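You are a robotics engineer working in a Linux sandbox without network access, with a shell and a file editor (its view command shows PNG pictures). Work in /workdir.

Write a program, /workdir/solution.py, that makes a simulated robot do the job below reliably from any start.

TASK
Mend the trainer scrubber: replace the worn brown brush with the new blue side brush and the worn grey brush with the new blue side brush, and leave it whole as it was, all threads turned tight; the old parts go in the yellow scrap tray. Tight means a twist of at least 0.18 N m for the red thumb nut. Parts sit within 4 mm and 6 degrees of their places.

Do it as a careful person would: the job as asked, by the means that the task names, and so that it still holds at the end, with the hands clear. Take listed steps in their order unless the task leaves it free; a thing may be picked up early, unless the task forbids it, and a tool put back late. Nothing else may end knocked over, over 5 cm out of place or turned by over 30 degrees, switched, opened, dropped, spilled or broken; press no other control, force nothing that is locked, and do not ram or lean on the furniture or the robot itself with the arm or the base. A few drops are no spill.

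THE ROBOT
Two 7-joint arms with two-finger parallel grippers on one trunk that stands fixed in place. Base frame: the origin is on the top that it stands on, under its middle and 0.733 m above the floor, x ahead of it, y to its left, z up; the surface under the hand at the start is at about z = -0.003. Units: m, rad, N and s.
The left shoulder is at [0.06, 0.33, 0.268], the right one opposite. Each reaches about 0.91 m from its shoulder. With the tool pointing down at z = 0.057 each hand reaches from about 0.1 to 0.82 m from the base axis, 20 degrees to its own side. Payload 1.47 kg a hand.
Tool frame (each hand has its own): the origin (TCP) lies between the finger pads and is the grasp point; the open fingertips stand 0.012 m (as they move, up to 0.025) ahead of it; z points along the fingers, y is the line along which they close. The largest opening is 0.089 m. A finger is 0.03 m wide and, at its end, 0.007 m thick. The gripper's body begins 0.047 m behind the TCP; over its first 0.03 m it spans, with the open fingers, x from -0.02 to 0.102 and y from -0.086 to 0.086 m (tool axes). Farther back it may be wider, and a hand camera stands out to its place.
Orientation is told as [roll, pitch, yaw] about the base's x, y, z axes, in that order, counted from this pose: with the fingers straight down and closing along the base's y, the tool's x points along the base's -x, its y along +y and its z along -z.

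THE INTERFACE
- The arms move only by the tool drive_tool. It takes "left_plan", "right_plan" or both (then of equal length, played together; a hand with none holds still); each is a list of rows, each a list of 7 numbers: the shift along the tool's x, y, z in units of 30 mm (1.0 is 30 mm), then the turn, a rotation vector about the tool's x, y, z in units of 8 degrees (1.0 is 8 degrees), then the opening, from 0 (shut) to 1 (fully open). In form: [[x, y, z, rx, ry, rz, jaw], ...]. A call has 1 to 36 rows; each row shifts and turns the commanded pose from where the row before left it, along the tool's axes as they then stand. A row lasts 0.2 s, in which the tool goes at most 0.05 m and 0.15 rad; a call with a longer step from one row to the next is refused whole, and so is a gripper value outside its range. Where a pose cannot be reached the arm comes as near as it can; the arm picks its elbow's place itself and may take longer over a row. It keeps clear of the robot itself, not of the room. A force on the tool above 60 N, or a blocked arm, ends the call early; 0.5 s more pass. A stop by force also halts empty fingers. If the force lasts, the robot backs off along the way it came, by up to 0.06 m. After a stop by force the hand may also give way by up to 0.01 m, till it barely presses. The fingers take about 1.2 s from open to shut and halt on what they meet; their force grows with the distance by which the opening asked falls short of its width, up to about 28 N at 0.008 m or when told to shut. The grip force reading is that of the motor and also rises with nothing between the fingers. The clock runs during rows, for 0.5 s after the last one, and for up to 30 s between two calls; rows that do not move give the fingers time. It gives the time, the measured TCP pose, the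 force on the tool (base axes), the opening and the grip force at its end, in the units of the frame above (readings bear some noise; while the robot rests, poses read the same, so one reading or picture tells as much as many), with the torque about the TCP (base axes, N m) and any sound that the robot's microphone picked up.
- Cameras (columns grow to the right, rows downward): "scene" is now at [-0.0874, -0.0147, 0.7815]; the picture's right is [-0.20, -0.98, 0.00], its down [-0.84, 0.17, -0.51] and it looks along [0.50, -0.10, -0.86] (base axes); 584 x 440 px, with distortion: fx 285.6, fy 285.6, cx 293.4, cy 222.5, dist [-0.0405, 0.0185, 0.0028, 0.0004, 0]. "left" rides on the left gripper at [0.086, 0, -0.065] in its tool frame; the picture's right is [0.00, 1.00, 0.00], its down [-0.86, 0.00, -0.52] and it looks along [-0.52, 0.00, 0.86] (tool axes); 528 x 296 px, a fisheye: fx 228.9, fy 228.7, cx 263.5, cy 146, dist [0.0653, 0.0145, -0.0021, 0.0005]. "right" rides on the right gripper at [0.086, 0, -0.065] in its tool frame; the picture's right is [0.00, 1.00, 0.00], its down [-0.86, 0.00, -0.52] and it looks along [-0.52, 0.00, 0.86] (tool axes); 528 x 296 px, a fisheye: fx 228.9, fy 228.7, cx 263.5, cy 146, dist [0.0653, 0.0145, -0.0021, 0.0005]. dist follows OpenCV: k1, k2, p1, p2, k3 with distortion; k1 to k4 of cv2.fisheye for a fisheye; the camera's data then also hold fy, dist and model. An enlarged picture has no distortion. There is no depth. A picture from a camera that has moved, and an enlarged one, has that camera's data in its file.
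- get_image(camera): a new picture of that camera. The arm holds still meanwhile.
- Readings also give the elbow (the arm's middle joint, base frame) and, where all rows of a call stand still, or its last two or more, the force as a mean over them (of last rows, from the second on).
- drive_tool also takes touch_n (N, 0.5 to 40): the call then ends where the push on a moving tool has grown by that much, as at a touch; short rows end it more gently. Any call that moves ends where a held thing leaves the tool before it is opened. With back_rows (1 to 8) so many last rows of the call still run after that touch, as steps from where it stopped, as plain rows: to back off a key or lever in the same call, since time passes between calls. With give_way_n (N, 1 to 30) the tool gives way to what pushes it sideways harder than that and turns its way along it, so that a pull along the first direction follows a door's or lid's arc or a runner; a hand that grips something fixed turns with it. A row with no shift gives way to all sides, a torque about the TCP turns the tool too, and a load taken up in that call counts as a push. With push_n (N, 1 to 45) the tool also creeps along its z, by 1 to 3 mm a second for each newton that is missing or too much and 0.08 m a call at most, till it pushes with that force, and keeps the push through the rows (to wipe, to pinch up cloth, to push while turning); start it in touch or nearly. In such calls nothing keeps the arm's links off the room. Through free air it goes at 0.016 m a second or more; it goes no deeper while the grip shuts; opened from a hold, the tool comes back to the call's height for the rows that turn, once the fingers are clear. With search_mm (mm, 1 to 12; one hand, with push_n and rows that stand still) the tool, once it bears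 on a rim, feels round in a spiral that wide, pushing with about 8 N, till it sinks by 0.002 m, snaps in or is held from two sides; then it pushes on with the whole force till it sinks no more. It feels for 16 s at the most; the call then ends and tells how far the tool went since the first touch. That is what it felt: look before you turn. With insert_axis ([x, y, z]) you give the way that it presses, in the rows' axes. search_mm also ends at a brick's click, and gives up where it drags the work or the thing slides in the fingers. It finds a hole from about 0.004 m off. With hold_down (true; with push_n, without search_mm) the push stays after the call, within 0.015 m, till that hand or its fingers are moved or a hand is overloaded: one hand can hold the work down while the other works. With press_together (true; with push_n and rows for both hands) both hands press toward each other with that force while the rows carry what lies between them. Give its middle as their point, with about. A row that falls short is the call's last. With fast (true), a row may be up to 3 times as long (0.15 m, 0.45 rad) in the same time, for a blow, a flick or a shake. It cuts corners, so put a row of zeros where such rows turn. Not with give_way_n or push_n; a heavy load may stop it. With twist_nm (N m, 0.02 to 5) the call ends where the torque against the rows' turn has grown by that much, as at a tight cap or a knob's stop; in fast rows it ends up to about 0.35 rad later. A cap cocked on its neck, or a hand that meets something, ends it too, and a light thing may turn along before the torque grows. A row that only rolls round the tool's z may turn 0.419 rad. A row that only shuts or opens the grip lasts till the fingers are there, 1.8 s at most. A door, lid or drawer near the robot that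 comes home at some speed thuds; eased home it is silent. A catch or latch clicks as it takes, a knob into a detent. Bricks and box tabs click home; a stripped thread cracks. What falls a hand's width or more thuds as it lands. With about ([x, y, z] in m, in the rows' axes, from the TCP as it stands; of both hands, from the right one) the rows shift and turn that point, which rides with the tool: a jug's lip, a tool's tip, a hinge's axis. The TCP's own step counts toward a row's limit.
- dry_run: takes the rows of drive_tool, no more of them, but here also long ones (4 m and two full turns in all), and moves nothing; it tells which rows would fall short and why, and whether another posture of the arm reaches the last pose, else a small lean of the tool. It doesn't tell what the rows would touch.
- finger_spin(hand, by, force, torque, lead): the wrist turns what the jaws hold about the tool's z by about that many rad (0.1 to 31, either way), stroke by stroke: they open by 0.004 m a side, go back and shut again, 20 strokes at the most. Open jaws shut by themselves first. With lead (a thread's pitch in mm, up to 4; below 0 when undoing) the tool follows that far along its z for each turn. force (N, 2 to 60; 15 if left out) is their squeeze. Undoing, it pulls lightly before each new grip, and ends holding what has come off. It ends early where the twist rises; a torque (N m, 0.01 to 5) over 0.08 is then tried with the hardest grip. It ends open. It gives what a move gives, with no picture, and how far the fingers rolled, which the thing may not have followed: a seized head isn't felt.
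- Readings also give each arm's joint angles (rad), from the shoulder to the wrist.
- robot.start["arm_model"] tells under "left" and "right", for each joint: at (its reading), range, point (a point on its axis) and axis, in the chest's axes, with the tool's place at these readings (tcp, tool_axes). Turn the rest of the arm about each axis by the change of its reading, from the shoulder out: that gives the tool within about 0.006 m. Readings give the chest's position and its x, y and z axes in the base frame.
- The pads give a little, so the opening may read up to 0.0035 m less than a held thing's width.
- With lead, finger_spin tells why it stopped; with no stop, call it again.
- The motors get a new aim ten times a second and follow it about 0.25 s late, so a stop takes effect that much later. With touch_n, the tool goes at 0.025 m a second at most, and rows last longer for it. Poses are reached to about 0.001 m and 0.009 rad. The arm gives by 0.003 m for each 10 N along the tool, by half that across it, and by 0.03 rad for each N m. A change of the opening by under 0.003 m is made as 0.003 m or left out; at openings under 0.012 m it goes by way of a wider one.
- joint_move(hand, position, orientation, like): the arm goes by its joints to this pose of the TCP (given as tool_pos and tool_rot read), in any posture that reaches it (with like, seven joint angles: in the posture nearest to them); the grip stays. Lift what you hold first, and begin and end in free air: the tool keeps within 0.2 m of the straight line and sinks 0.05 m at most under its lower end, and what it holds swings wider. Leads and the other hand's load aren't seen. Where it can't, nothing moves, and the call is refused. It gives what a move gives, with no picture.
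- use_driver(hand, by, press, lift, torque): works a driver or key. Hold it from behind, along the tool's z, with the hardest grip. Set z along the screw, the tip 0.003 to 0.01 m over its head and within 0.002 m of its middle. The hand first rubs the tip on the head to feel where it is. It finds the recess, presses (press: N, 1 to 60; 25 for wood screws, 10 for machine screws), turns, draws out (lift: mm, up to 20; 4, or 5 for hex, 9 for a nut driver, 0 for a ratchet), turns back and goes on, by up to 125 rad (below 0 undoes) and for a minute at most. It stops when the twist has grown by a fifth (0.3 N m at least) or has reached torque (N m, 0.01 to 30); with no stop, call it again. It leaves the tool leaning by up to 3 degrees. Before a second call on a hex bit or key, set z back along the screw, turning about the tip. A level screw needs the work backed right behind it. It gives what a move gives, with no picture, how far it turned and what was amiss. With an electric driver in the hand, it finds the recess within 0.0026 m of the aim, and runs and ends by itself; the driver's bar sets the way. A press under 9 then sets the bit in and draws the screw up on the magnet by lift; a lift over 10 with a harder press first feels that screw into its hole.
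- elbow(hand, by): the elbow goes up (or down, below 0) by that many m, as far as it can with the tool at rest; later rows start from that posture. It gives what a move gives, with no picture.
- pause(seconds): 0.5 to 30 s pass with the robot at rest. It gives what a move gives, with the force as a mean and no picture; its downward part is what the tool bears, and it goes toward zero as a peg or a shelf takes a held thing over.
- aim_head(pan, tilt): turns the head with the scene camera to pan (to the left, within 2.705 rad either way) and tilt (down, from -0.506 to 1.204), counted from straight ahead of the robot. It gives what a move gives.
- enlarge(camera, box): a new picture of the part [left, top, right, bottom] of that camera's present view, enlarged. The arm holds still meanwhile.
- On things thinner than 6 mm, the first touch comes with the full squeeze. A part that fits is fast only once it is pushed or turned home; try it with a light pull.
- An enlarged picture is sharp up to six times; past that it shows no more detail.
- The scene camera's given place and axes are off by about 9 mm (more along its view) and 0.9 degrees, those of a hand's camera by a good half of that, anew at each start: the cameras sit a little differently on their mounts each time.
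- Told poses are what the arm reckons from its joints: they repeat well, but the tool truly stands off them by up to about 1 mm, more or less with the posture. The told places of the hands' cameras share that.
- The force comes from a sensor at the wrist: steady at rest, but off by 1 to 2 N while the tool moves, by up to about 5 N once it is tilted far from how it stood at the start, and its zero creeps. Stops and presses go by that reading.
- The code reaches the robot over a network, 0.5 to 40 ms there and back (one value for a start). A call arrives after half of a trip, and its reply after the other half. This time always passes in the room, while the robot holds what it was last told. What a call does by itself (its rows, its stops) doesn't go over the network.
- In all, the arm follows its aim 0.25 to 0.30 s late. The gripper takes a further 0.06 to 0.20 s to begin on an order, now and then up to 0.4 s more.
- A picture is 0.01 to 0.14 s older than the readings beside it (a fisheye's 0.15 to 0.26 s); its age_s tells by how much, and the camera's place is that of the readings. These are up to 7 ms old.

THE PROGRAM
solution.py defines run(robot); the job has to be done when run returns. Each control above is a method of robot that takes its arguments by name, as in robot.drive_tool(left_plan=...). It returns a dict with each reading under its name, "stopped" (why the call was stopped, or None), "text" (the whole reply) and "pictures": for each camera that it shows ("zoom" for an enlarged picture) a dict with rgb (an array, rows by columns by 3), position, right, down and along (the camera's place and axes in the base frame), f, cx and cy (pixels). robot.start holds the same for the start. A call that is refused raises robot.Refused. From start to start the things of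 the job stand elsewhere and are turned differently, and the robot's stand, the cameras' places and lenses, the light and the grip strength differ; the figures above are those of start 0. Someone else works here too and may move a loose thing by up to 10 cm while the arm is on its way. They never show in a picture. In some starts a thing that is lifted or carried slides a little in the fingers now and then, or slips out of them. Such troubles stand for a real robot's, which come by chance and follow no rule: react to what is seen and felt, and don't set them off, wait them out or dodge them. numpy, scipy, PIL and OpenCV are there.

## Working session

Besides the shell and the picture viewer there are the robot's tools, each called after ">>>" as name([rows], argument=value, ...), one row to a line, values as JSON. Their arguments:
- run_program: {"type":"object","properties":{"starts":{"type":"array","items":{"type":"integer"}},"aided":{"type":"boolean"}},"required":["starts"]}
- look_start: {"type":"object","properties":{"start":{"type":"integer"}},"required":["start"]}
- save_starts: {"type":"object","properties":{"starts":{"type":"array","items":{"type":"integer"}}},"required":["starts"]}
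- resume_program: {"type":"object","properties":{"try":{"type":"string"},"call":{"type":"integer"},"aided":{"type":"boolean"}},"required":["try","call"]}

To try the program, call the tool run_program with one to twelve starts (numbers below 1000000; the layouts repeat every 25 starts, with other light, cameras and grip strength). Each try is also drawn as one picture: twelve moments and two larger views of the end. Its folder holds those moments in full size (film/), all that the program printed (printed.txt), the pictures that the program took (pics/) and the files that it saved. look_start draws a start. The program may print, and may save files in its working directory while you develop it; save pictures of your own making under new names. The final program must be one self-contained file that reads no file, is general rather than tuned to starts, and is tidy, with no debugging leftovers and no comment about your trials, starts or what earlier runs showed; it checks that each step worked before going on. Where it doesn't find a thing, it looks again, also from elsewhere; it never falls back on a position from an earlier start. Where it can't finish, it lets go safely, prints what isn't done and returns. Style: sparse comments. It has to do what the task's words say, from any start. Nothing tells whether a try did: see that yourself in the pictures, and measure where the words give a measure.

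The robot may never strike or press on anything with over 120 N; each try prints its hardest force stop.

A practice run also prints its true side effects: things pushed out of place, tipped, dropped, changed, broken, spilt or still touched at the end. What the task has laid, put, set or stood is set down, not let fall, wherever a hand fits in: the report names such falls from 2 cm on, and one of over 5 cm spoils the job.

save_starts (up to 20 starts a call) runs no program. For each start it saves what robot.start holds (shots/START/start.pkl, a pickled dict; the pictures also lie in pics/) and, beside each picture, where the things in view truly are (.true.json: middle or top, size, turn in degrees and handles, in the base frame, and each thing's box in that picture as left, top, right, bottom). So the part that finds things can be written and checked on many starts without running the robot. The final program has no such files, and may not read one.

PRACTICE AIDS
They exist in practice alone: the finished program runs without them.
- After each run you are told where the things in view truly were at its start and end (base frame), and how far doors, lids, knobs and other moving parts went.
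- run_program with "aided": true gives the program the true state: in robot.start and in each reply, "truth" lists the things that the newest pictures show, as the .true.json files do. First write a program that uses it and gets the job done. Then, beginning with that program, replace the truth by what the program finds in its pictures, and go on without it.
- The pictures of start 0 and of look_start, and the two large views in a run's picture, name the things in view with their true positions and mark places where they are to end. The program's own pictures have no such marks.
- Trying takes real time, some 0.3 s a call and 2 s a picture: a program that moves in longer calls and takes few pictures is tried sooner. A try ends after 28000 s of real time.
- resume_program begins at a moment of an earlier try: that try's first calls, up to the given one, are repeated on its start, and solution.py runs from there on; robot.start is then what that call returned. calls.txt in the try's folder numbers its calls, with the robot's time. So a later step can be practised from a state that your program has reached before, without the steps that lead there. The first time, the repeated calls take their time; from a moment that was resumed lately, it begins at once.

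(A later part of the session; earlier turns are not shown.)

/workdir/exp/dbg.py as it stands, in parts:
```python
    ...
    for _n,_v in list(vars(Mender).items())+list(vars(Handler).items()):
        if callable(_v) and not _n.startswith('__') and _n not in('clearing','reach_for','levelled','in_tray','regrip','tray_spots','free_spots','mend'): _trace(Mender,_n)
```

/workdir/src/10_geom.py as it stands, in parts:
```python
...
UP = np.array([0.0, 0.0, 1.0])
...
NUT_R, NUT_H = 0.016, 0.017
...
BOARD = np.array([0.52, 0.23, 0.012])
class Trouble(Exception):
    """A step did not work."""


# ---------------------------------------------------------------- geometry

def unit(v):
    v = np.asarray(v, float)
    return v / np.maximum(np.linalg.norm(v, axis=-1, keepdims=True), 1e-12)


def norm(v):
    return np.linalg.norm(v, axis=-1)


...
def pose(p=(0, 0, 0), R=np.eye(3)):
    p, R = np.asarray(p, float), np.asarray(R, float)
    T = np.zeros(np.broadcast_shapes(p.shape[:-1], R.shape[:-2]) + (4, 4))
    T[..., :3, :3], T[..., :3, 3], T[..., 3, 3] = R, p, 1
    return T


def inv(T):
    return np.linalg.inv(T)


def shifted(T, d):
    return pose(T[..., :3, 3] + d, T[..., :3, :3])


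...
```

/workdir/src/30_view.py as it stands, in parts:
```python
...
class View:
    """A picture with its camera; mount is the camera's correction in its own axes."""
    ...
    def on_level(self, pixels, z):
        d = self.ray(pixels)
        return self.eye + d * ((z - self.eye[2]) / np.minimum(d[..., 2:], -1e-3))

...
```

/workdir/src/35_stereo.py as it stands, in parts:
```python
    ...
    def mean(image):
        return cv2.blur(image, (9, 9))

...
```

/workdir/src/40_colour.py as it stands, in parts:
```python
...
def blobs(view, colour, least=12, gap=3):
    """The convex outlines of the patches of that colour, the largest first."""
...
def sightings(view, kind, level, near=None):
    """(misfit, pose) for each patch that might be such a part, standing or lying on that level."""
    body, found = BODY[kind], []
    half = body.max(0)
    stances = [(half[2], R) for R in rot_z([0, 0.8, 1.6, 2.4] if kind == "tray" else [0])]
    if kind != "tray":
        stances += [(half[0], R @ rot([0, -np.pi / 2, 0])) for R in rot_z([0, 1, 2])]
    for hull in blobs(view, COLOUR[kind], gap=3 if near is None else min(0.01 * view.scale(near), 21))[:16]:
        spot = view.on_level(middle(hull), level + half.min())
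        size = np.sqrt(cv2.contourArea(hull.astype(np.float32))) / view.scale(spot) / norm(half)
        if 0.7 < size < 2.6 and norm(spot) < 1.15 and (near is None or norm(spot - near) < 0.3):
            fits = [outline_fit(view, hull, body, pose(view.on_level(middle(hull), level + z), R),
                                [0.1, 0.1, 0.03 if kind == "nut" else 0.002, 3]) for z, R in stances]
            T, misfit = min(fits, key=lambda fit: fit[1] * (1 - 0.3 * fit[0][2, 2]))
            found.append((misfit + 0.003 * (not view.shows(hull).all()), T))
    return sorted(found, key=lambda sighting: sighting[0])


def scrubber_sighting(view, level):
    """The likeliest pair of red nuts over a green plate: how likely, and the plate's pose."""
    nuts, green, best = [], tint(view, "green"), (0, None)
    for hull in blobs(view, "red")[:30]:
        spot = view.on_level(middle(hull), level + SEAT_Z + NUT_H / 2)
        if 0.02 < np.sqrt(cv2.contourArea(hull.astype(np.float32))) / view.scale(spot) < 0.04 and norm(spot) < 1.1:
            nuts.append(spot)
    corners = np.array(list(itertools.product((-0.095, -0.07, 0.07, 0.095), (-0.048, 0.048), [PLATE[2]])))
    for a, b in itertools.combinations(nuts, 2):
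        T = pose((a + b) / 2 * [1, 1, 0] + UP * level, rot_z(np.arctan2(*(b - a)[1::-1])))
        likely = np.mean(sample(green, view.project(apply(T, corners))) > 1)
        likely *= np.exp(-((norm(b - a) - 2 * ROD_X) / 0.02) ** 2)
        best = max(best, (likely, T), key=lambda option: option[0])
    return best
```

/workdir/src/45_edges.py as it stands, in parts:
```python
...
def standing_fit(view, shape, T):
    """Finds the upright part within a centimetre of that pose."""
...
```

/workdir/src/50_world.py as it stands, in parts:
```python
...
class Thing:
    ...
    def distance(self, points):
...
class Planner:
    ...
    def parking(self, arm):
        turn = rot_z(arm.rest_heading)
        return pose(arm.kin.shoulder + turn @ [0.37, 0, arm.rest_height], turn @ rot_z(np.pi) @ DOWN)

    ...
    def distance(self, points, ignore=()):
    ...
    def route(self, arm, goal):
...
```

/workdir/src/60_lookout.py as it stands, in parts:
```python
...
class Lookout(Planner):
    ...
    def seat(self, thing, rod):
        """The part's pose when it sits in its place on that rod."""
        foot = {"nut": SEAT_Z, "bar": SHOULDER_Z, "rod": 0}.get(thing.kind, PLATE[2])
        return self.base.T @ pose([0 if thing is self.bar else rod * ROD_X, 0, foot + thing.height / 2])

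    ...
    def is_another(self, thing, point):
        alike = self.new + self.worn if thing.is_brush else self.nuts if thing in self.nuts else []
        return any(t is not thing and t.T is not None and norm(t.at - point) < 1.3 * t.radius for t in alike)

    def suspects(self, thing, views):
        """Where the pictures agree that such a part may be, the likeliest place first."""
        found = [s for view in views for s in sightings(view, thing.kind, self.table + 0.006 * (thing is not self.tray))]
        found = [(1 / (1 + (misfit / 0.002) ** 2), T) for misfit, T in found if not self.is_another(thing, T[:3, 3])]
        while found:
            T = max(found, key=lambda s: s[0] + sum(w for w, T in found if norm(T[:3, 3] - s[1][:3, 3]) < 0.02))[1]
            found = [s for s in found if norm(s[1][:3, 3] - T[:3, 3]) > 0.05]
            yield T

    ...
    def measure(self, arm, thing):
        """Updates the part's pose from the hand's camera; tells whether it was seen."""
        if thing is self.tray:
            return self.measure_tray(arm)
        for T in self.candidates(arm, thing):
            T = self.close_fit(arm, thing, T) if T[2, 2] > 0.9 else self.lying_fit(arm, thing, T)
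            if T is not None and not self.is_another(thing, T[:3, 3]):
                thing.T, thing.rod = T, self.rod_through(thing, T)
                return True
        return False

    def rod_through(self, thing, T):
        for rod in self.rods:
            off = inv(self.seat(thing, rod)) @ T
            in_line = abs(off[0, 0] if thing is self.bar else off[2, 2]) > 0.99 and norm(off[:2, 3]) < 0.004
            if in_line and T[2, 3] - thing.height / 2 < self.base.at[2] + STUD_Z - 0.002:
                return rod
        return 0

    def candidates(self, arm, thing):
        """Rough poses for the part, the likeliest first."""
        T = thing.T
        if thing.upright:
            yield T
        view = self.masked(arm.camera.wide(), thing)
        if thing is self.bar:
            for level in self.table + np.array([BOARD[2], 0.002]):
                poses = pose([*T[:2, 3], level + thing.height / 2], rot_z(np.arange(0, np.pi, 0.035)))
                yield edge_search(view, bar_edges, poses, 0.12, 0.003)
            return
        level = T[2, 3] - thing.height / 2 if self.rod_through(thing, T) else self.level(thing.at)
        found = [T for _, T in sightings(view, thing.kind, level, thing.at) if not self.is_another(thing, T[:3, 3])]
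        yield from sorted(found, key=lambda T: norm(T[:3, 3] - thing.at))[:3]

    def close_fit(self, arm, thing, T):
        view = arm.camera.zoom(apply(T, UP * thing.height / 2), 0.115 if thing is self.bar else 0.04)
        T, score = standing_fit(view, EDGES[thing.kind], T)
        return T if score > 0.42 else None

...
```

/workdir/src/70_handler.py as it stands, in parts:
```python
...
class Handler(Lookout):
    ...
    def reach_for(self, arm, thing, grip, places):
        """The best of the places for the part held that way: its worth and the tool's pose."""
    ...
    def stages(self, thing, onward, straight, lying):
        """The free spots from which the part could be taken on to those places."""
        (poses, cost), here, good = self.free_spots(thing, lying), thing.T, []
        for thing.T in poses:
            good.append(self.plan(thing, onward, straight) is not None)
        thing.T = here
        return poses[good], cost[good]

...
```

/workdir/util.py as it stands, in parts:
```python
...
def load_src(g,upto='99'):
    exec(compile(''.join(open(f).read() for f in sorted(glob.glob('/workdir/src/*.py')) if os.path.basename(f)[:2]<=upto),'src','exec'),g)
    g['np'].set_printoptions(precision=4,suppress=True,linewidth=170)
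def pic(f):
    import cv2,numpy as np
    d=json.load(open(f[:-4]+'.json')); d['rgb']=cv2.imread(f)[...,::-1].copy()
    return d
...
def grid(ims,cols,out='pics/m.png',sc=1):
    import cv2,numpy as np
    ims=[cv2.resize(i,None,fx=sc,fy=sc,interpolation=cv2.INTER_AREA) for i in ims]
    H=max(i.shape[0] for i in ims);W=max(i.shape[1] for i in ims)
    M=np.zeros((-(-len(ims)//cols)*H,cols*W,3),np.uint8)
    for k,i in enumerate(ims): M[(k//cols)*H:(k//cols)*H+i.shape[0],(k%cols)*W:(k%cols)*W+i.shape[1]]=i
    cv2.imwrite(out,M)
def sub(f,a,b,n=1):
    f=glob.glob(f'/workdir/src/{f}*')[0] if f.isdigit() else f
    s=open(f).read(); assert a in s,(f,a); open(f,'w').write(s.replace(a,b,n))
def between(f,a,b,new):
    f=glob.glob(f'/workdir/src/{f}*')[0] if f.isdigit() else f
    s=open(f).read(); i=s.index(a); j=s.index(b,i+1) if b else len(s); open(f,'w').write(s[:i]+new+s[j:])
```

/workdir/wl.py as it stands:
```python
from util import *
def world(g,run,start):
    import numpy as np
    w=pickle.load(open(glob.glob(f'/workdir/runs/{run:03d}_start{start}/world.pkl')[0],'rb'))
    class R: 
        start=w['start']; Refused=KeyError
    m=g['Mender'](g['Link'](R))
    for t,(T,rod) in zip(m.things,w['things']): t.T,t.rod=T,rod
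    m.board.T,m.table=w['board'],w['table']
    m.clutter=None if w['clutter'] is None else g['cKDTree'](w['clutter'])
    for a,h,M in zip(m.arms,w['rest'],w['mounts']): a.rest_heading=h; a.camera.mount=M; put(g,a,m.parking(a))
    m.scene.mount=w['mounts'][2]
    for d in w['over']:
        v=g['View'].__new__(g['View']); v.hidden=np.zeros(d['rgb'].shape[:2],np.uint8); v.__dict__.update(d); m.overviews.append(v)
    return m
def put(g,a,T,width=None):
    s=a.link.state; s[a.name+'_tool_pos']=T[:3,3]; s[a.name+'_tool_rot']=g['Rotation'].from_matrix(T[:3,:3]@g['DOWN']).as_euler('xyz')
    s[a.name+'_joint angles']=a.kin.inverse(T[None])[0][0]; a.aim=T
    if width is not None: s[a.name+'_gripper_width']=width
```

```bash
cd /workdir; python - <<'E'
from util import *
sub('10','''    """A step did not work."""

''','''    """A step did not work."""


class NoWay(Trouble):
    """An arm has no clear way to where it should go."""

''')
sub('60','score > 0.42','score > 0.46')
sub('40','''[0.1, 0.1, 0.03 if kind == "nut" else 0.002, 3])''','''[0.1, 0.1, 0.002 + 0.028 * R[2, 2] * (kind == "nut"), 3])''')
sub('60','''            if T is not None and not self.is_another(thing, T[:3, 3]):
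                thing.T, thing.rod = T, self.rod_through(thing, T)
                return True
        return False
''','''            if T is not None and not self.is_another(thing, T[:3, 3]) and self.is_borne(thing, T):
                thing.T, thing.rod = T, self.rod_through(thing, T)
                return True
        return False

    def is_borne(self, thing, T):
        """Tells a real part from a printed one, which seems to float or to be sunk in the table."""
        foot = T[:3, 3] - UP * (thing.height / 2 if T[2, 2] > 0.9 else thing.radius)
        bearers = [t for t in self.things if t is not thing and t.T is not None]
        return -0.012 < foot[2] - self.table < BOARD[2] + 0.016 or min(t.distance(foot) for t in bearers) < 0.016
''')
sub('60','''        found = [T for _, T in sightings(view, thing.kind, level, thing.at) if not self.is_another(thing, T[:3, 3])]
        yield from sorted(found, key=lambda T: norm(T[:3, 3] - thing.at))[:3]
''','''        found = [T for _, T in sightings(view, thing.kind, level, thing.at)]
        if thing.kind == "nut":
            found += touching_nuts(view, level)
        found = [T for T in found if not self.is_another(thing, T[:3, 3]) and norm((T[:3, 3] - thing.at)[:2]) < 0.3]
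        yield from sorted(found, key=lambda T: norm((T[:3, 3] - thing.at)[:2]))[:4]
''')
sub('40','''def scrubber_sighting''','''def touching_nuts(view, level):
    """Poses for the two ends of each red patch that is as long as two nuts."""
    found = []
    for hull in blobs(view, "red")[:16]:
        rim = view.on_level(hull, level + 0.75 * NUT_H)
        a = rim[norm(rim - rim.mean(0)).argmax()]
        b = rim[norm(rim - a).argmax()]
        if 3.4 < norm(b - a) / NUT_R < 5.4:
            found += [pose(p + unit(q - p) * NUT_R - UP * NUT_H / 4) for p, q in ((a, b), (b, a))]
    return found


def scrubber_sighting''')
sub('60','''        found = [(1 / (1 + (misfit / 0.002) ** 2), T) for misfit, T in found if not self.is_another(thing, T[:3, 3])]
''','''        found = [(1 / (1 + (misfit / 0.002) ** 2), T) for misfit, T in found
                 if not self.is_another(thing, T[:3, 3]) and norm(T[:3, 3] - self.base.at) < 0.75]
''')
E
cat > t_r.py <<'E'
from wl import *
load_src(globals())
m=world(globals(),18,43)
v=View(pic('runs/018_start43/pics/249_left.png'),m.arms[0].camera.mount,m.arms[0].camera.gain)
print([T[:3,3] for T in touching_nuts(v,m.table+0.012)])
z=View(pic('runs/018_start43/pics/250_zoom.png'),m.arms[0].camera.mount,m.arms[0].camera.gain)
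print([(f[0][:3,3],f[1]) for f in (standing_fit(z,nut_edges,T) for T in touching_nuts(v,m.table+0.012))])
def sim(m,b,rod):
    for it in range(4):
        t0=time.time()
        goals=(m.seat(b,rod)[None],0)
        plan=direct=m.plan(b,goals,True)
        for straight,lying in (True,False),(False,not b.upright):
            if not plan:
                goals=m.stages(b,goals,straight,lying); plan=m.plan(b,goals); print('  stage',lying,len(goals[0]),plan is not None)
        if not plan: print('NO PLAN'); return
        arm,grip,grasp=plan
        for a in m.arms: put(globals(),a,m.parking(a),0.08)
        print(' route to hover',m.route(arm,grasp@pose(-UP*0.08)) is not None,arm.name,grip[:3,2].round(2),'%.0fs'%(time.time()-t0))
        if direct: return
        put(globals(),arm,shifted(grasp,UP*0.025),0.055); arm.load=b,inv(grip)
        for k in range(12):
            w,tool=m.reach_for(arm,b,grip,goals)
            if w==-np.inf: print('NONE'); return
            g=shifted(tool,UP*0.03)
            if m.route(arm,g) is not None: break
            m.shunned.append((arm,g))
        b.T=tool@inv(grip); arm.load=None
        print('  try',k,round(w,2),b.at,b.T[:3,2].round(2),'%.0fs'%(time.time()-t0))
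for s,i in (30,1),(37,0):
    m=world(globals(),18,s)
    for t in m.nuts+[m.bar]+m.worn: t.T=shifted(m.tray.T,UP*0.02); t.rod=0
    print(s); sim(m,m.new[i],[-1,1][i])
E
python t_r.py
```

```text
[array([0.289 , 0.0494, 0.0115]), array([0.2668, 0.0164, 0.0115]), array([0.5254, 0.3957, 0.0115]), array([0.5411, 0.4147, 0.0115]), array([0.7445, 0.6684, 0.0115]), array([0.7595, 0.6908, 0.0115])]
[(array([0.2889, 0.0478, 0.0083]), np.float64(0.7021834786212732)), (array([0.2649, 0.0195, 0.0083]), np.float64(0.7068563457471732)), (array([0.5158, 0.3861, 0.0115]), np.float64(0.0)), (array([0.5315, 0.4051, 0.0115]), np.float64(0.0)), (array([0.7349, 0.6588, 0.0115]), np.float64(0.0)), (array([0.7499, 0.6812, 0.0115]), np.float64(0.0))]
30
  stage False 16 False
  stage True 17 True
 route to hover True right [-1.  0. -0.] 40s
  try 1 0.63 [ 0.1529 -0.0239  0.0374] [-0.36  0.93  0.  ] 41s
  stage False 16 True
 route to hover True right [ 0.94  0.   -0.34] 3s
  try 0 0.6 [0.1504 0.0042 0.0599] [-0. -0.  1.] 3s
 route to hover True right [ 0.  0. -1.] 0s
37
  stage False 13 True
 route to hover True right [ 0.5   0.   -0.87] 2s
  try 0 0.84 [ 0.3048 -0.0445  0.0532] [0. 0. 1.] 2s
 route to hover True right [ 0.  0. -1.] 0s
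```

```bash
cd /workdir; sed -i "s/'tray_spots','free_spots','mend')/'tray_spots','free_spots','mend','plan')/" exp/dbg.py; cat src/*.py exp/dbg.py > solution.py; python -c "import solution"; rm -f log.txt
```

```text
(no output)
```

>>> run_program(starts=[31,34,37,30,40,41,43,10,20,21,13,11], aided=true)

```text
start 31: the program ran to its end; ended at 1749 s after 575 calls; force stops 0; side effects: none; picture: runs/019_start31/film.png
truly, at the start (base frame, m): trainer scrubber base middle [0.515, -0.064, 0.081], turned 174.0 degrees; silver tie bar middle [0.515, -0.064, 0.135], turned 174.0 degrees; blue side brush middle [0.73, 0.015, 0.057], turned 48.0 degrees; blue side brush middle [0.703, -0.138, 0.057], turned 174.0 degrees; red thumb nut middle [0.587, -0.071, 0.152], turned 48.0 degrees; red thumb nut middle [0.443, -0.056, 0.152], turned -151.0 degrees; worn brown brush middle [0.587, -0.071, 0.075], turned 174.0 degrees; worn grey brush middle [0.443, -0.056, 0.075], turned 174.0 degrees; scrap tray top [0.161, -0.055, -0.002], turned 179.0 degrees; scrubber leaflet middle [0.471, -0.333, 0.127], turned 176.0 degrees; scrubber work board middle [0.524, -0.075, 0.0], turned 174.0 degrees; yellow scrap tray middle [0.161, -0.055, 0.014], turned 179.0 degrees
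truly, at the end (base frame, m): trainer scrubber base middle [0.515, -0.064, 0.081], turned 174.0 degrees; silver tie bar middle [0.515, -0.063, 0.135], turned 174.0 degrees; blue side brush middle [0.73, 0.015, 0.057], turned 48.0 degrees; blue side brush middle [0.703, -0.138, 0.057], turned 174.0 degrees; red thumb nut middle [0.32, -0.003, 0.015], turned 127.0 degrees; red thumb nut middle [0.31, -0.102, 0.015], turned -82.0 degrees; worn brown brush middle [0.587, -0.071, 0.075], turned 174.0 degrees; worn grey brush middle [0.443, -0.056, 0.075], turned 174.0 degrees; scrap tray top [0.161, -0.055, -0.002], turned 179.0 degrees; scrubber leaflet middle [0.471, -0.333, 0.127], turned 176.0 degrees
Stopped: the tie bar was not found. Not done: take off the tie bar; put the worn brown brush in the tray; fit the first blue brush; put the worn grey brush in the tray; fit the second blue brush; put the tie bar back; screw the first thumb nut on tight; screw the second thumb nut on tight.

start 34: the program ran to its end; ended at 1509 s after 510 calls; force stops 0; side effects: none; picture: runs/019_start34/film.png
truly, at the start (base frame, m): trainer scrubber base middle [0.495, -0.01, 0.078], turned 179.0 degrees; silver tie bar middle [0.495, -0.01, 0.132], turned 179.0 degrees; blue side brush middle [0.743, 0.083, 0.054], turned 69.0 degrees; blue side brush middle [0.676, -0.029, 0.054], turned 156.0 degrees; red thumb nut middle [0.567, -0.012, 0.148], turned 179.0 degrees; red thumb nut middle [0.423, -0.009, 0.15], turned -49.0 degrees; worn brown brush middle [0.567, -0.012, 0.072], turned 179.0 degrees; worn grey brush middle [0.423, -0.009, 0.072], turned 179.0 degrees; scrap tray top [0.154, -0.027, -0.004], turned 178.0 degrees; scrubber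 work board middle [0.505, -0.02, -0.002], turned 179.0 degrees; yellow scrap tray middle [0.154, -0.027, 0.012], turned 178.0 degrees
truly, at the end (base frame, m): trainer scrubber base middle [0.496, -0.01, 0.078], turned 179.0 degrees; silver tie bar middle [0.495, -0.01, 0.132], turned 179.0 degrees; blue side brush middle [0.743, 0.084, 0.054], turned 69.0 degrees; blue side brush middle [0.676, -0.029, 0.054], turned 156.0 degrees; red thumb nut middle [0.393, -0.168, 0.0], turned 85.0 degrees; red thumb nut middle [0.297, 0.054, 0.012], turned 96.0 degrees; worn brown brush middle [0.567, -0.011, 0.072], turned 179.0 degrees; worn grey brush middle [0.424, -0.009, 0.072], turned 179.0 degrees; scrap tray top [0.154, -0.027, -0.004], turned 178.0 degrees
Stopped: the tie bar was not found. Not done: take off the tie bar; put the worn brown brush in the tray; fit the first blue brush; put the worn grey brush in the tray; fit the second blue brush; put the tie bar back; screw the first thumb nut on tight; screw the second thumb nut on tight.

start 37: the program ran to its end; ended at 1632 s after 557 calls; force stops 0; side effects: none; picture: runs/019_start37/film.png
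truly, at the start (base frame, m): trainer scrubber base middle [0.282, 0.156, 0.077], turned -89.0 degrees; silver tie bar middle [0.282, 0.156, 0.131], turned -89.0 degrees; blue side brush middle [0.234, 0.35, 0.053], turned -89.0 degrees; blue side brush middle [0.369, 0.37, 0.053], turned -14.0 degrees; red thumb nut middle [0.281, 0.228, 0.147], turned -89.0 degrees; red thumb nut middle [0.283, 0.084, 0.147], turned -89.0 degrees; worn brown brush middle [0.281, 0.228, 0.071], turned -89.0 degrees; worn grey brush middle [0.283, 0.084, 0.071], turned -89.0 degrees; scrap tray top [0.328, -0.239, -0.005], turned -104.0 degrees; scrubber leaflet middle [0.562, 0.065, 0.123], turned -86.0 degrees
truly, at the end (base frame, m): trainer scrubber base middle [0.282, 0.156, 0.077], turned -89.0 degrees; silver tie bar middle [0.282, 0.156, 0.131], turned -89.0 degrees; blue side brush middle [0.234, 0.35, 0.053], turned -89.0 degrees; blue side brush middle [0.369, 0.37, 0.053], turned -14.0 degrees; red thumb nut middle [0.287, -0.046, 0.011], turned 143.0 degrees; red thumb nut middle [0.368, -0.025, 0.011], turned -149.0 degrees; worn brown brush middle [0.281, 0.228, 0.071], turned -89.0 degrees; worn grey brush middle [0.283, 0.084, 0.071], turned -89.0 degrees; scrap tray top [0.328, -0.239, -0.005], turned -104.0 degrees
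Stopped: the tie bar was not found. Not done: take off the tie bar; put the worn brown brush in the tray; fit the first blue brush; put the worn grey brush in the tray; fit the second blue brush; put the tie bar back; screw the first thumb nut on tight; screw the second thumb nut on tight.

start 30: the program ran to its end; ended at 1836 s after 607 calls; force stops 0; side effects: none; picture: runs/019_start30/film.png
truly, at the start (base frame, m): trainer scrubber base middle [0.281, -0.183, 0.084], turned -40.0 degrees; silver tie bar middle [0.281, -0.183, 0.138], turned -40.0 degrees; blue side brush middle [-0.003, -0.171, 0.024], turned -32.0 degrees; blue side brush middle [0.411, -0.259, 0.06], turned 160.0 degrees; red thumb nut middle [0.226, -0.137, 0.156], turned -84.0 degrees; red thumb nut middle [0.336, -0.229, 0.154], turned -40.0 degrees; worn brown brush middle [0.226, -0.137, 0.078], turned -40.0 degrees; worn grey brush middle [0.336, -0.229, 0.078], turned -40.0 degrees; scrap tray top [0.558, -0.402, 0.001], turned -34.0 degrees; scrubber leaflet middle [0.533, -0.032, 0.13], turned -39.0 degrees; scrubber work board middle [0.28, -0.169, 0.003], turned -40.0 degrees
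truly, at the end (base frame, m): trainer scrubber base middle [0.281, -0.183, 0.084], turned -40.0 degrees; silver tie bar middle [0.281, -0.183, 0.138], turned -40.0 degrees; blue side brush middle [-0.003, -0.171, 0.024], turned -32.0 degrees; blue side brush middle [0.411, -0.26, 0.06], turned 160.0 degrees; red thumb nut middle [0.153, -0.024, 0.018], turned 111.0 degrees; red thumb nut middle [0.396, -0.359, 0.018], turned 172.0 degrees; worn brown brush middle [0.226, -0.137, 0.078], turned -40.0 degrees; worn grey brush middle [0.337, -0.229, 0.078], turned -40.0 degrees; scrap tray top [0.558, -0.402, 0.001], turned -34.0 degrees
Stopped: the tie bar was not found. Not done: take off the tie bar; put the worn brown brush in the tray; fit the first blue brush; put the worn grey brush in the tray; fit the second blue brush; put the tie bar back; screw the first thumb nut on tight; screw the second thumb nut on tight.

start 40: the program ran to its end; ended at 1745 s after 572 calls; force stops 0; side effects: none; picture: runs/019_start40/film.png
truly, at the start (base frame, m): trainer scrubber base middle [0.466, 0.042, 0.081], turned 5.0 degrees; silver tie bar middle [0.466, 0.042, 0.135], turned 5.0 degrees; blue side brush middle [0.229, -0.068, 0.057], turned 112.0 degrees; blue side brush middle [0.268, 0.035, 0.057], turned -75.0 degrees; red thumb nut middle [0.394, 0.037, 0.151], turned 5.0 degrees; red thumb nut middle [0.538, 0.048, 0.153], turned -118.0 degrees; worn brown brush middle [0.394, 0.037, 0.075], turned 5.0 degrees; worn grey brush middle [0.538, 0.048, 0.075], turned 5.0 degrees; scrap tray top [0.826, 0.112, -0.002], turned 19.0 degrees; scrubber work board middle [0.455, 0.051, 0.0], turned 5.0 degrees; scrubber leaflet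 middle [0.49, 0.489, 0.119], turned -1.0 degrees
truly, at the end (base frame, m): trainer scrubber base middle [0.466, 0.043, 0.081], turned 4.0 degrees; silver tie bar middle [0.466, 0.043, 0.135], turned 5.0 degrees; blue side brush middle [0.229, -0.068, 0.057], turned 112.0 degrees; blue side brush middle [0.268, 0.036, 0.057], turned -75.0 degrees; red thumb nut middle [0.375, 0.194, 0.003], turned 138.0 degrees; red thumb nut middle [0.476, 0.201, 0.003], turned 151.0 degrees; worn brown brush middle [0.394, 0.037, 0.075], turned 5.0 degrees; worn grey brush middle [0.538, 0.049, 0.075], turned 4.0 degrees; scrap tray top [0.826, 0.112, -0.002], turned 19.0 degrees; scrubber leaflet middle [0.49, 0.489, 0.119], turned -1.0 degrees
Stopped: the tie bar was not found. Not done: take off the tie bar; put the worn brown brush in the tray; fit the first blue brush; put the worn grey brush in the tray; fit the second blue brush; put the tie bar back; screw the first thumb nut on tight; screw the second thumb nut on tight.

start 41: the program ran to its end; ended at 1752 s after 566 calls; force stops 0; side effects: none; picture: runs/019_start41/film.png
truly, at the start (base frame, m): trainer scrubber base middle [0.487, 0.014, 0.086], turned 1.0 degrees; silver tie bar middle [0.487, 0.014, 0.14], turned 1.0 degrees; blue side brush middle [0.278, -0.128, 0.05], turned -127.0 degrees; blue side brush middle [0.319, 0.034, 0.062], turned -173.0 degrees; red thumb nut middle [0.415, 0.013, 0.159], turned -49.0 degrees; red thumb nut middle [0.559, 0.016, 0.157], turned 153.0 degrees; worn brown brush middle [0.415, 0.013, 0.08], turned 1.0 degrees; worn grey brush middle [0.559, 0.016, 0.08], turned 1.0 degrees; scrap tray top [0.877, 0.03, 0.004], turned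 -20.0 degrees; scrubber leaflet middle [0.534, 0.305, 0.133], turned 0.0 degrees; scrubber work board middle [0.477, 0.024, 0.006], turned 1.0 degrees
truly, at the end (base frame, m): trainer scrubber base middle [0.487, 0.014, 0.086], turned 1.0 degrees; silver tie bar middle [0.487, 0.014, 0.14], turned 1.0 degrees; blue side brush middle [0.278, -0.128, 0.05], turned -127.0 degrees; blue side brush middle [0.319, 0.035, 0.062], turned -173.0 degrees; red thumb nut middle [0.167, 0.007, 0.008], turned 82.0 degrees; red thumb nut middle [0.332, -0.229, 0.008], turned 63.0 degrees; worn brown brush middle [0.415, 0.013, 0.08], turned 1.0 degrees; worn grey brush middle [0.559, 0.016, 0.08], turned 1.0 degrees; scrap tray top [0.877, 0.03, 0.004], turned -20.0 degrees; scrubber leaflet middle [0.534, 0.305, 0.133], turned 0.0 degrees
Stopped: the tie bar was not found. Not done: take off the tie bar; put the worn brown brush in the tray; fit the first blue brush; put the worn grey brush in the tray; fit the second blue brush; put the tie bar back; screw the first thumb nut on tight; screw the second thumb nut on tight.

start 43: the program ran to its end; ended at 1766 s after 599 calls; force stops 0; side effects: none; picture: runs/019_start43/film.png
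truly, at the start (base frame, m): trainer scrubber base middle [0.465, 0.018, 0.077], turned 0.0 degrees; silver tie bar middle [0.465, 0.018, 0.131], turned 0.0 degrees; blue side brush middle [0.249, -0.122, 0.041], turned 116.0 degrees; blue side brush middle [0.468, -0.076, 0.053], turned -72.0 degrees; red thumb nut middle [0.393, 0.018, 0.147], turned 0.0 degrees; red thumb nut middle [0.537, 0.018, 0.149], turned -72.0 degrees; worn brown brush middle [0.393, 0.018, 0.071], turned 0.0 degrees; worn grey brush middle [0.537, 0.018, 0.071], turned 0.0 degrees; scrap tray top [0.835, 0.001, -0.005], turned -13.0 degrees; scrubber leaflet middle [0.55, 0.295, 0.123], turned -5.0 degrees; scrubber work board middle [0.455, 0.028, -0.003], turned 0.0 degrees
truly, at the end (base frame, m): trainer scrubber base middle [0.465, 0.018, 0.077], turned 0.0 degrees; silver tie bar middle [0.465, 0.018, 0.131], turned 0.0 degrees; blue side brush middle [0.249, -0.122, 0.041], turned 116.0 degrees; blue side brush middle [0.468, -0.076, 0.053], turned -72.0 degrees; red thumb nut middle [0.266, 0.019, 0.011], turned -79.0 degrees; red thumb nut middle [0.285, 0.099, 0.011], turned 48.0 degrees; worn brown brush middle [0.393, 0.019, 0.071], turned 0.0 degrees; worn grey brush middle [0.537, 0.018, 0.071], turned 0.0 degrees; scrap tray top [0.835, 0.001, -0.005], turned -13.0 degrees; scrubber leaflet middle [0.55, 0.295, 0.123], turned -5.0 degrees
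Stopped: the tie bar was not found. Not done: take off the tie bar; put the worn brown brush in the tray; fit the first blue brush; put the worn grey brush in the tray; fit the second blue brush; put the tie bar back; screw the first thumb nut on tight; screw the second thumb nut on tight.

start 10: the program ran to its end; ended at 1714 s after 561 calls; force stops 0; side effects: none; picture: runs/019_start10/film.png
truly, at the start (base frame, m): trainer scrubber base middle [0.414, 0.026, 0.083], turned 6.0 degrees; silver tie bar middle [0.414, 0.026, 0.137], turned 6.0 degrees; blue side brush middle [0.208, -0.094, 0.059], turned -8.0 degrees; blue side brush middle [0.265, 0.016, 0.059], turned -109.0 degrees; red thumb nut middle [0.342, 0.019, 0.154], turned 67.0 degrees; red thumb nut middle [0.485, 0.034, 0.154], turned -163.0 degrees; worn brown brush middle [0.342, 0.019, 0.077], turned 6.0 degrees; worn grey brush middle [0.485, 0.034, 0.077], turned 6.0 degrees; scrap tray top [0.804, 0.103, 0.0], turned 5.0 degrees; scrubber work board middle [0.403, 0.035, 0.002], turned 6.0 degrees
truly, at the end (base frame, m): trainer scrubber base middle [0.414, 0.027, 0.083], turned 6.0 degrees; silver tie bar middle [0.414, 0.027, 0.137], turned 6.0 degrees; blue side brush middle [0.208, -0.094, 0.059], turned -8.0 degrees; blue side brush middle [0.265, 0.016, 0.059], turned -109.0 degrees; red thumb nut middle [0.397, 0.186, 0.005], turned -131.0 degrees; red thumb nut middle [0.612, 0.065, 0.017], turned -102.0 degrees; worn brown brush middle [0.342, 0.019, 0.077], turned 6.0 degrees; worn grey brush middle [0.485, 0.034, 0.077], turned 6.0 degrees; scrap tray top [0.804, 0.103, 0.0], turned 5.0 degrees
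Stopped: the tie bar was not found. Not done: take off the tie bar; put the worn brown brush in the tray; fit the first blue brush; put the worn grey brush in the tray; fit the second blue brush; put the tie bar back; screw the first thumb nut on tight; screw the second thumb nut on tight.

start 20: the program ran to its end; ended at 1742 s after 577 calls; force stops 0; side effects: none; picture: runs/019_start20/film.png
truly, at the start (base frame, m): trainer scrubber base middle [0.403, 0.035, 0.078], turned 3.0 degrees; silver tie bar middle [0.403, 0.035, 0.132], turned 3.0 degrees; blue side brush middle [0.193, -0.04, 0.054], turned 89.0 degrees; blue side brush middle [0.187, 0.101, 0.054], turned 107.0 degrees; red thumb nut middle [0.331, 0.031, 0.149], turned -108.0 degrees; red thumb nut middle [0.475, 0.039, 0.148], turned 3.0 degrees; worn brown brush middle [0.331, 0.031, 0.072], turned 3.0 degrees; worn grey brush middle [0.475, 0.039, 0.072], turned 3.0 degrees; scrap tray top [0.789, 0.054, -0.004], turned -16.0 degrees; scrubber work board middle [0.392, 0.045, -0.002], turned 3.0 degrees
truly, at the end (base frame, m): trainer scrubber base middle [0.403, 0.035, 0.078], turned 3.0 degrees; silver tie bar middle [0.403, 0.035, 0.132], turned 3.0 degrees; blue side brush middle [0.193, -0.04, 0.054], turned 89.0 degrees; blue side brush middle [0.187, 0.101, 0.054], turned 107.0 degrees; red thumb nut middle [0.355, 0.192, 0.0], turned -49.0 degrees; red thumb nut middle [0.476, 0.2, 0.0], turned -40.0 degrees; worn brown brush middle [0.331, 0.031, 0.072], turned 3.0 degrees; worn grey brush middle [0.475, 0.039, 0.072], turned 3.0 degrees; scrap tray top [0.789, 0.054, -0.004], turned -16.0 degrees
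Stopped: the tie bar was not found. Not done: take off the tie bar; put the worn brown brush in the tray; fit the first blue brush; put the worn grey brush in the tray; fit the second blue brush; put the tie bar back; screw the first thumb nut on tight; screw the second thumb nut on tight.

start 21: the program ran to its end; ended at 1734 s after 570 calls; force stops 0; side effects: none; picture: runs/019_start21/film.png
truly, at the start (base frame, m): trainer scrubber base middle [0.471, -0.031, 0.081], turned -6.0 degrees; silver tie bar middle [0.471, -0.031, 0.135], turned -6.0 degrees; blue side brush middle [0.243, -0.095, 0.057], turned 52.0 degrees; blue side brush middle [0.351, -0.198, 0.022], turned -2.0 degrees; red thumb nut middle [0.399, -0.024, 0.152], turned 22.0 degrees; red thumb nut middle [0.543, -0.039, 0.151], turned -6.0 degrees; worn brown brush middle [0.399, -0.024, 0.075], turned -6.0 degrees; worn grey brush middle [0.543, -0.039, 0.075], turned -6.0 degrees; scrap tray top [0.848, -0.053, -0.001], turned 1.0 degrees; scrubber leaflet middle [0.605, 0.238, 0.127], turned -6.0 degrees; scrubber work board middle [0.462, -0.021, 0.001], turned -6.0 degrees
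truly, at the end (base frame, m): trainer scrubber base middle [0.471, -0.031, 0.081], turned -6.0 degrees; silver tie bar middle [0.471, -0.031, 0.135], turned -6.0 degrees; blue side brush middle [0.243, -0.095, 0.057], turned 52.0 degrees; blue side brush middle [0.351, -0.198, 0.022], turned -2.0 degrees; red thumb nut middle [0.276, 0.03, 0.015], turned 84.0 degrees; red thumb nut middle [0.476, -0.193, 0.003], turned -77.0 degrees; worn brown brush middle [0.399, -0.024, 0.075], turned -6.0 degrees; worn grey brush middle [0.543, -0.039, 0.075], turned -6.0 degrees; scrap tray top [0.848, -0.053, -0.001], turned 1.0 degrees; scrubber leaflet middle [0.605, 0.238, 0.127], turned -6.0 degrees
Stopped: the tie bar was not found. Not done: take off the tie bar; put the worn brown brush in the tray; fit the first blue brush; put the worn grey brush in the tray; fit the second blue brush; put the tie bar back; screw the first thumb nut on tight; screw the second thumb nut on tight.

start 13: the program ran to its end; ended at 1741 s after 573 calls; force stops 0; side effects: none; picture: runs/019_start13/film.png
truly, at the start (base frame, m): trainer scrubber base middle [0.498, 0.069, 0.085], turned 7.0 degrees; silver tie bar middle [0.498, 0.069, 0.139], turned 7.0 degrees; blue side brush middle [0.291, -0.039, 0.061], turned -87.0 degrees; blue side brush middle [0.342, 0.048, 0.061], turned -102.0 degrees; red thumb nut middle [0.427, 0.061, 0.155], turned 7.0 degrees; red thumb nut middle [0.57, 0.078, 0.155], turned 7.0 degrees; worn brown brush middle [0.427, 0.061, 0.079], turned 7.0 degrees; worn grey brush middle [0.57, 0.078, 0.079], turned 7.0 degrees; scrap tray top [0.877, 0.112, 0.003], turned 18.0 degrees; scrubber leaflet middle [0.446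, 0.37, 0.131], turned 7.0 degrees; scrubber work board middle [0.487, 0.078, 0.005], turned 7.0 degrees
truly, at the end (base frame, m): trainer scrubber base middle [0.498, 0.07, 0.085], turned 7.0 degrees; silver tie bar middle [0.498, 0.07, 0.139], turned 7.0 degrees; blue side brush middle [0.29, -0.039, 0.061], turned -87.0 degrees; blue side brush middle [0.342, 0.049, 0.061], turned -102.0 degrees; red thumb nut middle [0.179, 0.031, 0.007], turned -99.0 degrees; red thumb nut middle [0.347, -0.189, 0.007], turned -100.0 degrees; worn brown brush middle [0.426, 0.062, 0.079], turned 7.0 degrees; worn grey brush middle [0.57, 0.078, 0.079], turned 7.0 degrees; scrap tray top [0.877, 0.112, 0.003], turned 18.0 degrees; scrubber leaflet middle [0.446, 0.37, 0.131], turned 7.0 degrees
Stopped: the tie bar was not found. Not done: take off the tie bar; put the worn brown brush in the tray; fit the first blue brush; put the worn grey brush in the tray; fit the second blue brush; put the tie bar back; screw the first thumb nut on tight; screw the second thumb nut on tight.

start 11: the program ran to its end; ended at 1614 s after 533 calls; force stops 0; side effects: none; picture: runs/019_start11/film.png
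truly, at the start (base frame, m): trainer scrubber base middle [0.498, -0.042, 0.08], turned -6.0 degrees; silver tie bar middle [0.498, -0.042, 0.134], turned -6.0 degrees; blue side brush middle [0.29, -0.121, 0.056], turned -18.0 degrees; blue side brush middle [0.31, 0.034, 0.056], turned -6.0 degrees; red thumb nut middle [0.426, -0.034, 0.151], turned 35.0 degrees; red thumb nut middle [0.569, -0.05, 0.151], turned 25.0 degrees; worn brown brush middle [0.426, -0.034, 0.074], turned -6.0 degrees; worn grey brush middle [0.569, -0.05, 0.074], turned -6.0 degrees; scrap tray top [0.883, -0.068, -0.003], turned 12.0 degrees
truly, at the end (base frame, m): trainer scrubber base middle [0.498, -0.042, 0.08], turned -6.0 degrees; silver tie bar middle [0.498, -0.042, 0.134], turned -6.0 degrees; blue side brush middle [0.29, -0.121, 0.056], turned -18.0 degrees; blue side brush middle [0.31, 0.034, 0.056], turned -6.0 degrees; red thumb nut middle [0.181, -0.006, 0.002], turned 114.0 degrees; red thumb nut middle [0.339, 0.157, 0.002], turned -125.0 degrees; worn brown brush middle [0.426, -0.034, 0.074], turned -6.0 degrees; worn grey brush middle [0.569, -0.049, 0.074], turned -6.0 degrees; scrap tray top [0.883, -0.068, -0.003], turned 12.0 degrees
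Stopped: the tie bar was not found. Not done: take off the tie bar; put the worn brown brush in the tray; fit the first blue brush; put the worn grey brush in the tray; fit the second blue brush; put the tie bar back; screw the first thumb nut on tight; screw the second thumb nut on tight.
```

```bash
cd /workdir; python - <<'E'
from util import *
between('60','''        foot = T[:3, 3] - UP * (thing.height / 2 if T[2, 2] > 0.9''','''    def rod_through''','''        foot = T[:3, 3] - UP * (thing.height / 2 if T[2, 2] > 0.9 else thing.radius)
        if thing is self.bar or self.rod_through(thing, T) or -0.012 < foot[2] - self.table < BOARD[2] + 0.016:
            return True
        return any(t.distance(foot) < 0.016 for t in self.things if t is not thing and t.T is not None)

''')
E
cat src/*.py exp/dbg.py > solution.py; python -c "import solution"; rm -f log.txt; for s in 31 34 37 30 40 41 43 10 20 21 13 11; do echo -n "$s: "; grep -m3 '!!' runs/019_start$s/log.txt | grep -v "tie bar" | cut -c1-80 | tr '\n' '|'; echo; done
```

```text
31: 
34: 
37: 278 511s      !! look_at no hand gets near enough to look|
30: 
40: 
41: 
43: 
10: 1 1s  !! SOUND ['heard: thud']|
20: 
21: 280 522s       !! travel the left arm was stopped on its way: stopped in row 4 (|280 522s      !! look_at the left arm was stopped on its way: stopped in row 4 (|
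13: 
11: 258 484s       !! travel the left arm was stopped on its way: stopped in row 3 (|258 484s      !! look_at the left arm was stopped on its way: stopped in row 3 (|
```

>>> run_program(starts=[37,30], aided=true)

```text
start 37: the program ran to its end; ended at 1025 s after 622 calls; force stops 0; side effects: none; picture: runs/020_start37/film.png
truly, at the start (base frame, m): trainer scrubber base middle [0.282, 0.156, 0.077], turned -89.0 degrees; silver tie bar middle [0.282, 0.156, 0.131], turned -89.0 degrees; blue side brush middle [0.234, 0.35, 0.053], turned -89.0 degrees; blue side brush middle [0.369, 0.37, 0.053], turned -14.0 degrees; red thumb nut middle [0.281, 0.228, 0.147], turned -89.0 degrees; red thumb nut middle [0.283, 0.084, 0.147], turned -89.0 degrees; worn brown brush middle [0.281, 0.228, 0.071], turned -89.0 degrees; worn grey brush middle [0.283, 0.084, 0.071], turned -89.0 degrees; scrap tray top [0.328, -0.239, -0.005], turned -104.0 degrees; scrubber leaflet middle [0.562, 0.065, 0.123], turned -86.0 degrees
truly, at the end (base frame, m): trainer scrubber base middle [0.281, 0.154, 0.077], turned -91.0 degrees; silver tie bar middle [0.282, 0.155, 0.131], turned -91.0 degrees; blue side brush middle [0.282, 0.226, 0.071], turned -33.0 degrees; blue side brush middle [0.281, 0.083, 0.071], turned -69.0 degrees; red thumb nut middle [0.282, 0.226, 0.147], turned -111.0 degrees; red thumb nut middle [0.281, 0.082, 0.147], turned -165.0 degrees; worn brown brush middle [0.375, -0.25, 0.045], turned -134.0 degrees; worn grey brush middle [0.279, -0.227, 0.045], turned -104.0 degrees
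The scrubber is mended.

start 30: the program ran to its end; ended at 1107 s after 663 calls; force stops 0; side effects: none; picture: runs/020_start30/film.png
truly, at the start (base frame, m): trainer scrubber base middle [0.281, -0.183, 0.084], turned -40.0 degrees; silver tie bar middle [0.281, -0.183, 0.138], turned -40.0 degrees; blue side brush middle [-0.003, -0.171, 0.024], turned -32.0 degrees; blue side brush middle [0.411, -0.259, 0.06], turned 160.0 degrees; red thumb nut middle [0.226, -0.137, 0.156], turned -84.0 degrees; red thumb nut middle [0.336, -0.229, 0.154], turned -40.0 degrees; worn brown brush middle [0.226, -0.137, 0.078], turned -40.0 degrees; worn grey brush middle [0.336, -0.229, 0.078], turned -40.0 degrees; scrap tray top [0.558, -0.402, 0.001], turned -34.0 degrees; scrubber leaflet middle [0.533, -0.032, 0.13], turned -39.0 degrees; scrubber work board middle [0.28, -0.169, 0.003], turned -40.0 degrees
truly, at the end (base frame, m): trainer scrubber base middle [0.281, -0.183, 0.084], turned -40.0 degrees; silver tie bar middle [0.281, -0.184, 0.138], turned -40.0 degrees; blue side brush middle [0.336, -0.229, 0.078], turned -101.0 degrees; blue side brush middle [0.225, -0.137, 0.078], turned -148.0 degrees; red thumb nut middle [0.225, -0.137, 0.154], turned 61.0 degrees; red thumb nut middle [0.336, -0.229, 0.154], turned 174.0 degrees; worn brown brush middle [0.532, -0.443, 0.052], turned -109.0 degrees; worn grey brush middle [0.588, -0.361, 0.052], turned -49.0 degrees; scrap tray top [0.558, -0.402, 0.001], turned -34.0 degrees
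The scrubber is mended.
```

```bash
cd /workdir; for s in 21 11; do grep -B4 -m1 'was stopped on its way' runs/019_start$s/log.txt | cut -c1-330; grep -c 'travel the .* was stopped' runs/019_start$s/log.txt; done; grep -h '!!' runs/019_*/log.txt runs/020_*/log.txt | grep -v "tie bar" | sed 's/^[0-9]* [0-9]*s *//' | cut -c1-70 | sort | uniq -c; python - <<'E'
import cv2
from util import *
grid([cv2.imread(f'runs/019_start10/pics/{f}.png') for f in ('000_scene','013_left')],2,sc=0.8)
E
```

```text
278 494s      > look_at [ 0.1533 -0.2021  0.0348] 0.22
278 494s       > travel left T[ 0.142  -0.1381  0.245 ] z[ 0.051 -0.291 -0.955] yaw11.5 0.005
278 494s        > travel right T[ 0.4301 -0.3299  0.468 ] z[ 0.  0. -1.] yaw-0.0 0.005
280 522s        . drive_ l {} [0.386, 0.2613, 0.4351] F [-0.2, -0.2, -0.6] T [0.03, -0.05, 0.01] w 0.0888 j [-0.211, 0.353] row 4 (left hand): the arm was blocked ['the left forearm leant on something, up to 24 N']
280 522s       !! travel the left arm was stopped on its way: stopped in row 4 (left hand): the arm was blocked; the commanded pose is now the measured one
2
256 460s      > look_at [ 0.1791 -0.2097  0.0339] 0.22
256 460s       > travel left T[ 0.1651 -0.1462  0.2441] z[ 0.064 -0.289 -0.955] yaw-169.2 0.005
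256 460s        > travel right T[ 0.4299 -0.3299  0.468 ] z[ 0.  0. -1.] yaw-0.0 0.005
258 484s        . drive_ l {} [0.4221, 0.314, 0.4595] F [-0.2, -0.1, 0.1] T [0.03, -0.05, -0.01] w 0.0564 j [-0.396, 0.093] row 3 (left hand): the arm was blocked (forearm on something outside) ['the left forearm leant on something, up to 35 N']
258 484s       !! travel the left arm was stopped on its way: stopped in row 3 (left hand): the arm was blocked (forearm on something outside); the commanded pose is now the measured one
5
      1 !! SOUND ['heard: thud']
      1 !! fetch the first thumb nut is not in the fingers as it should be
      1 !! inspect the right arm was stopped on its way: stopped in row 16 (ri
      6 !! look_at no hand gets near enough to look
      1 !! look_at the left arm was stopped on its way: stopped in row 11 (lef
      1 !! look_at the left arm was stopped on its way: stopped in row 2 (left
      1 !! look_at the left arm was stopped on its way: stopped in row 3 (left
      1 !! look_at the left arm was stopped on its way: stopped in row 4 (left
      2 !! look_at the left arm was stopped on its way: stopped in row 5 (left
      1 !! look_at the left arm was stopped on its way: stopped in row 8 (left
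      1 !! pick_up the first thumb nut is not in the fingers as it should be
      1 !! screw_on the first thumb nut is not in the fingers as it should be
      1 !! travel the left arm was stopped on its way: stopped in row 11 (left
      1 !! travel the left arm was stopped on its way: stopped in row 2 (left 
      1 !! travel the left arm was stopped on its way: stopped in row 3 (left 
      1 !! travel the left arm was stopped on its way: stopped in row 4 (left 
      2 !! travel the left arm was stopped on its way: stopped in row 5 (left 
      1 !! travel the left arm was stopped on its way: stopped in row 8 (left 
      2 !! travel the right arm was stopped on its way: stopped in row 16 (rig
      3 !! travel there is no clear way for the right arm
```

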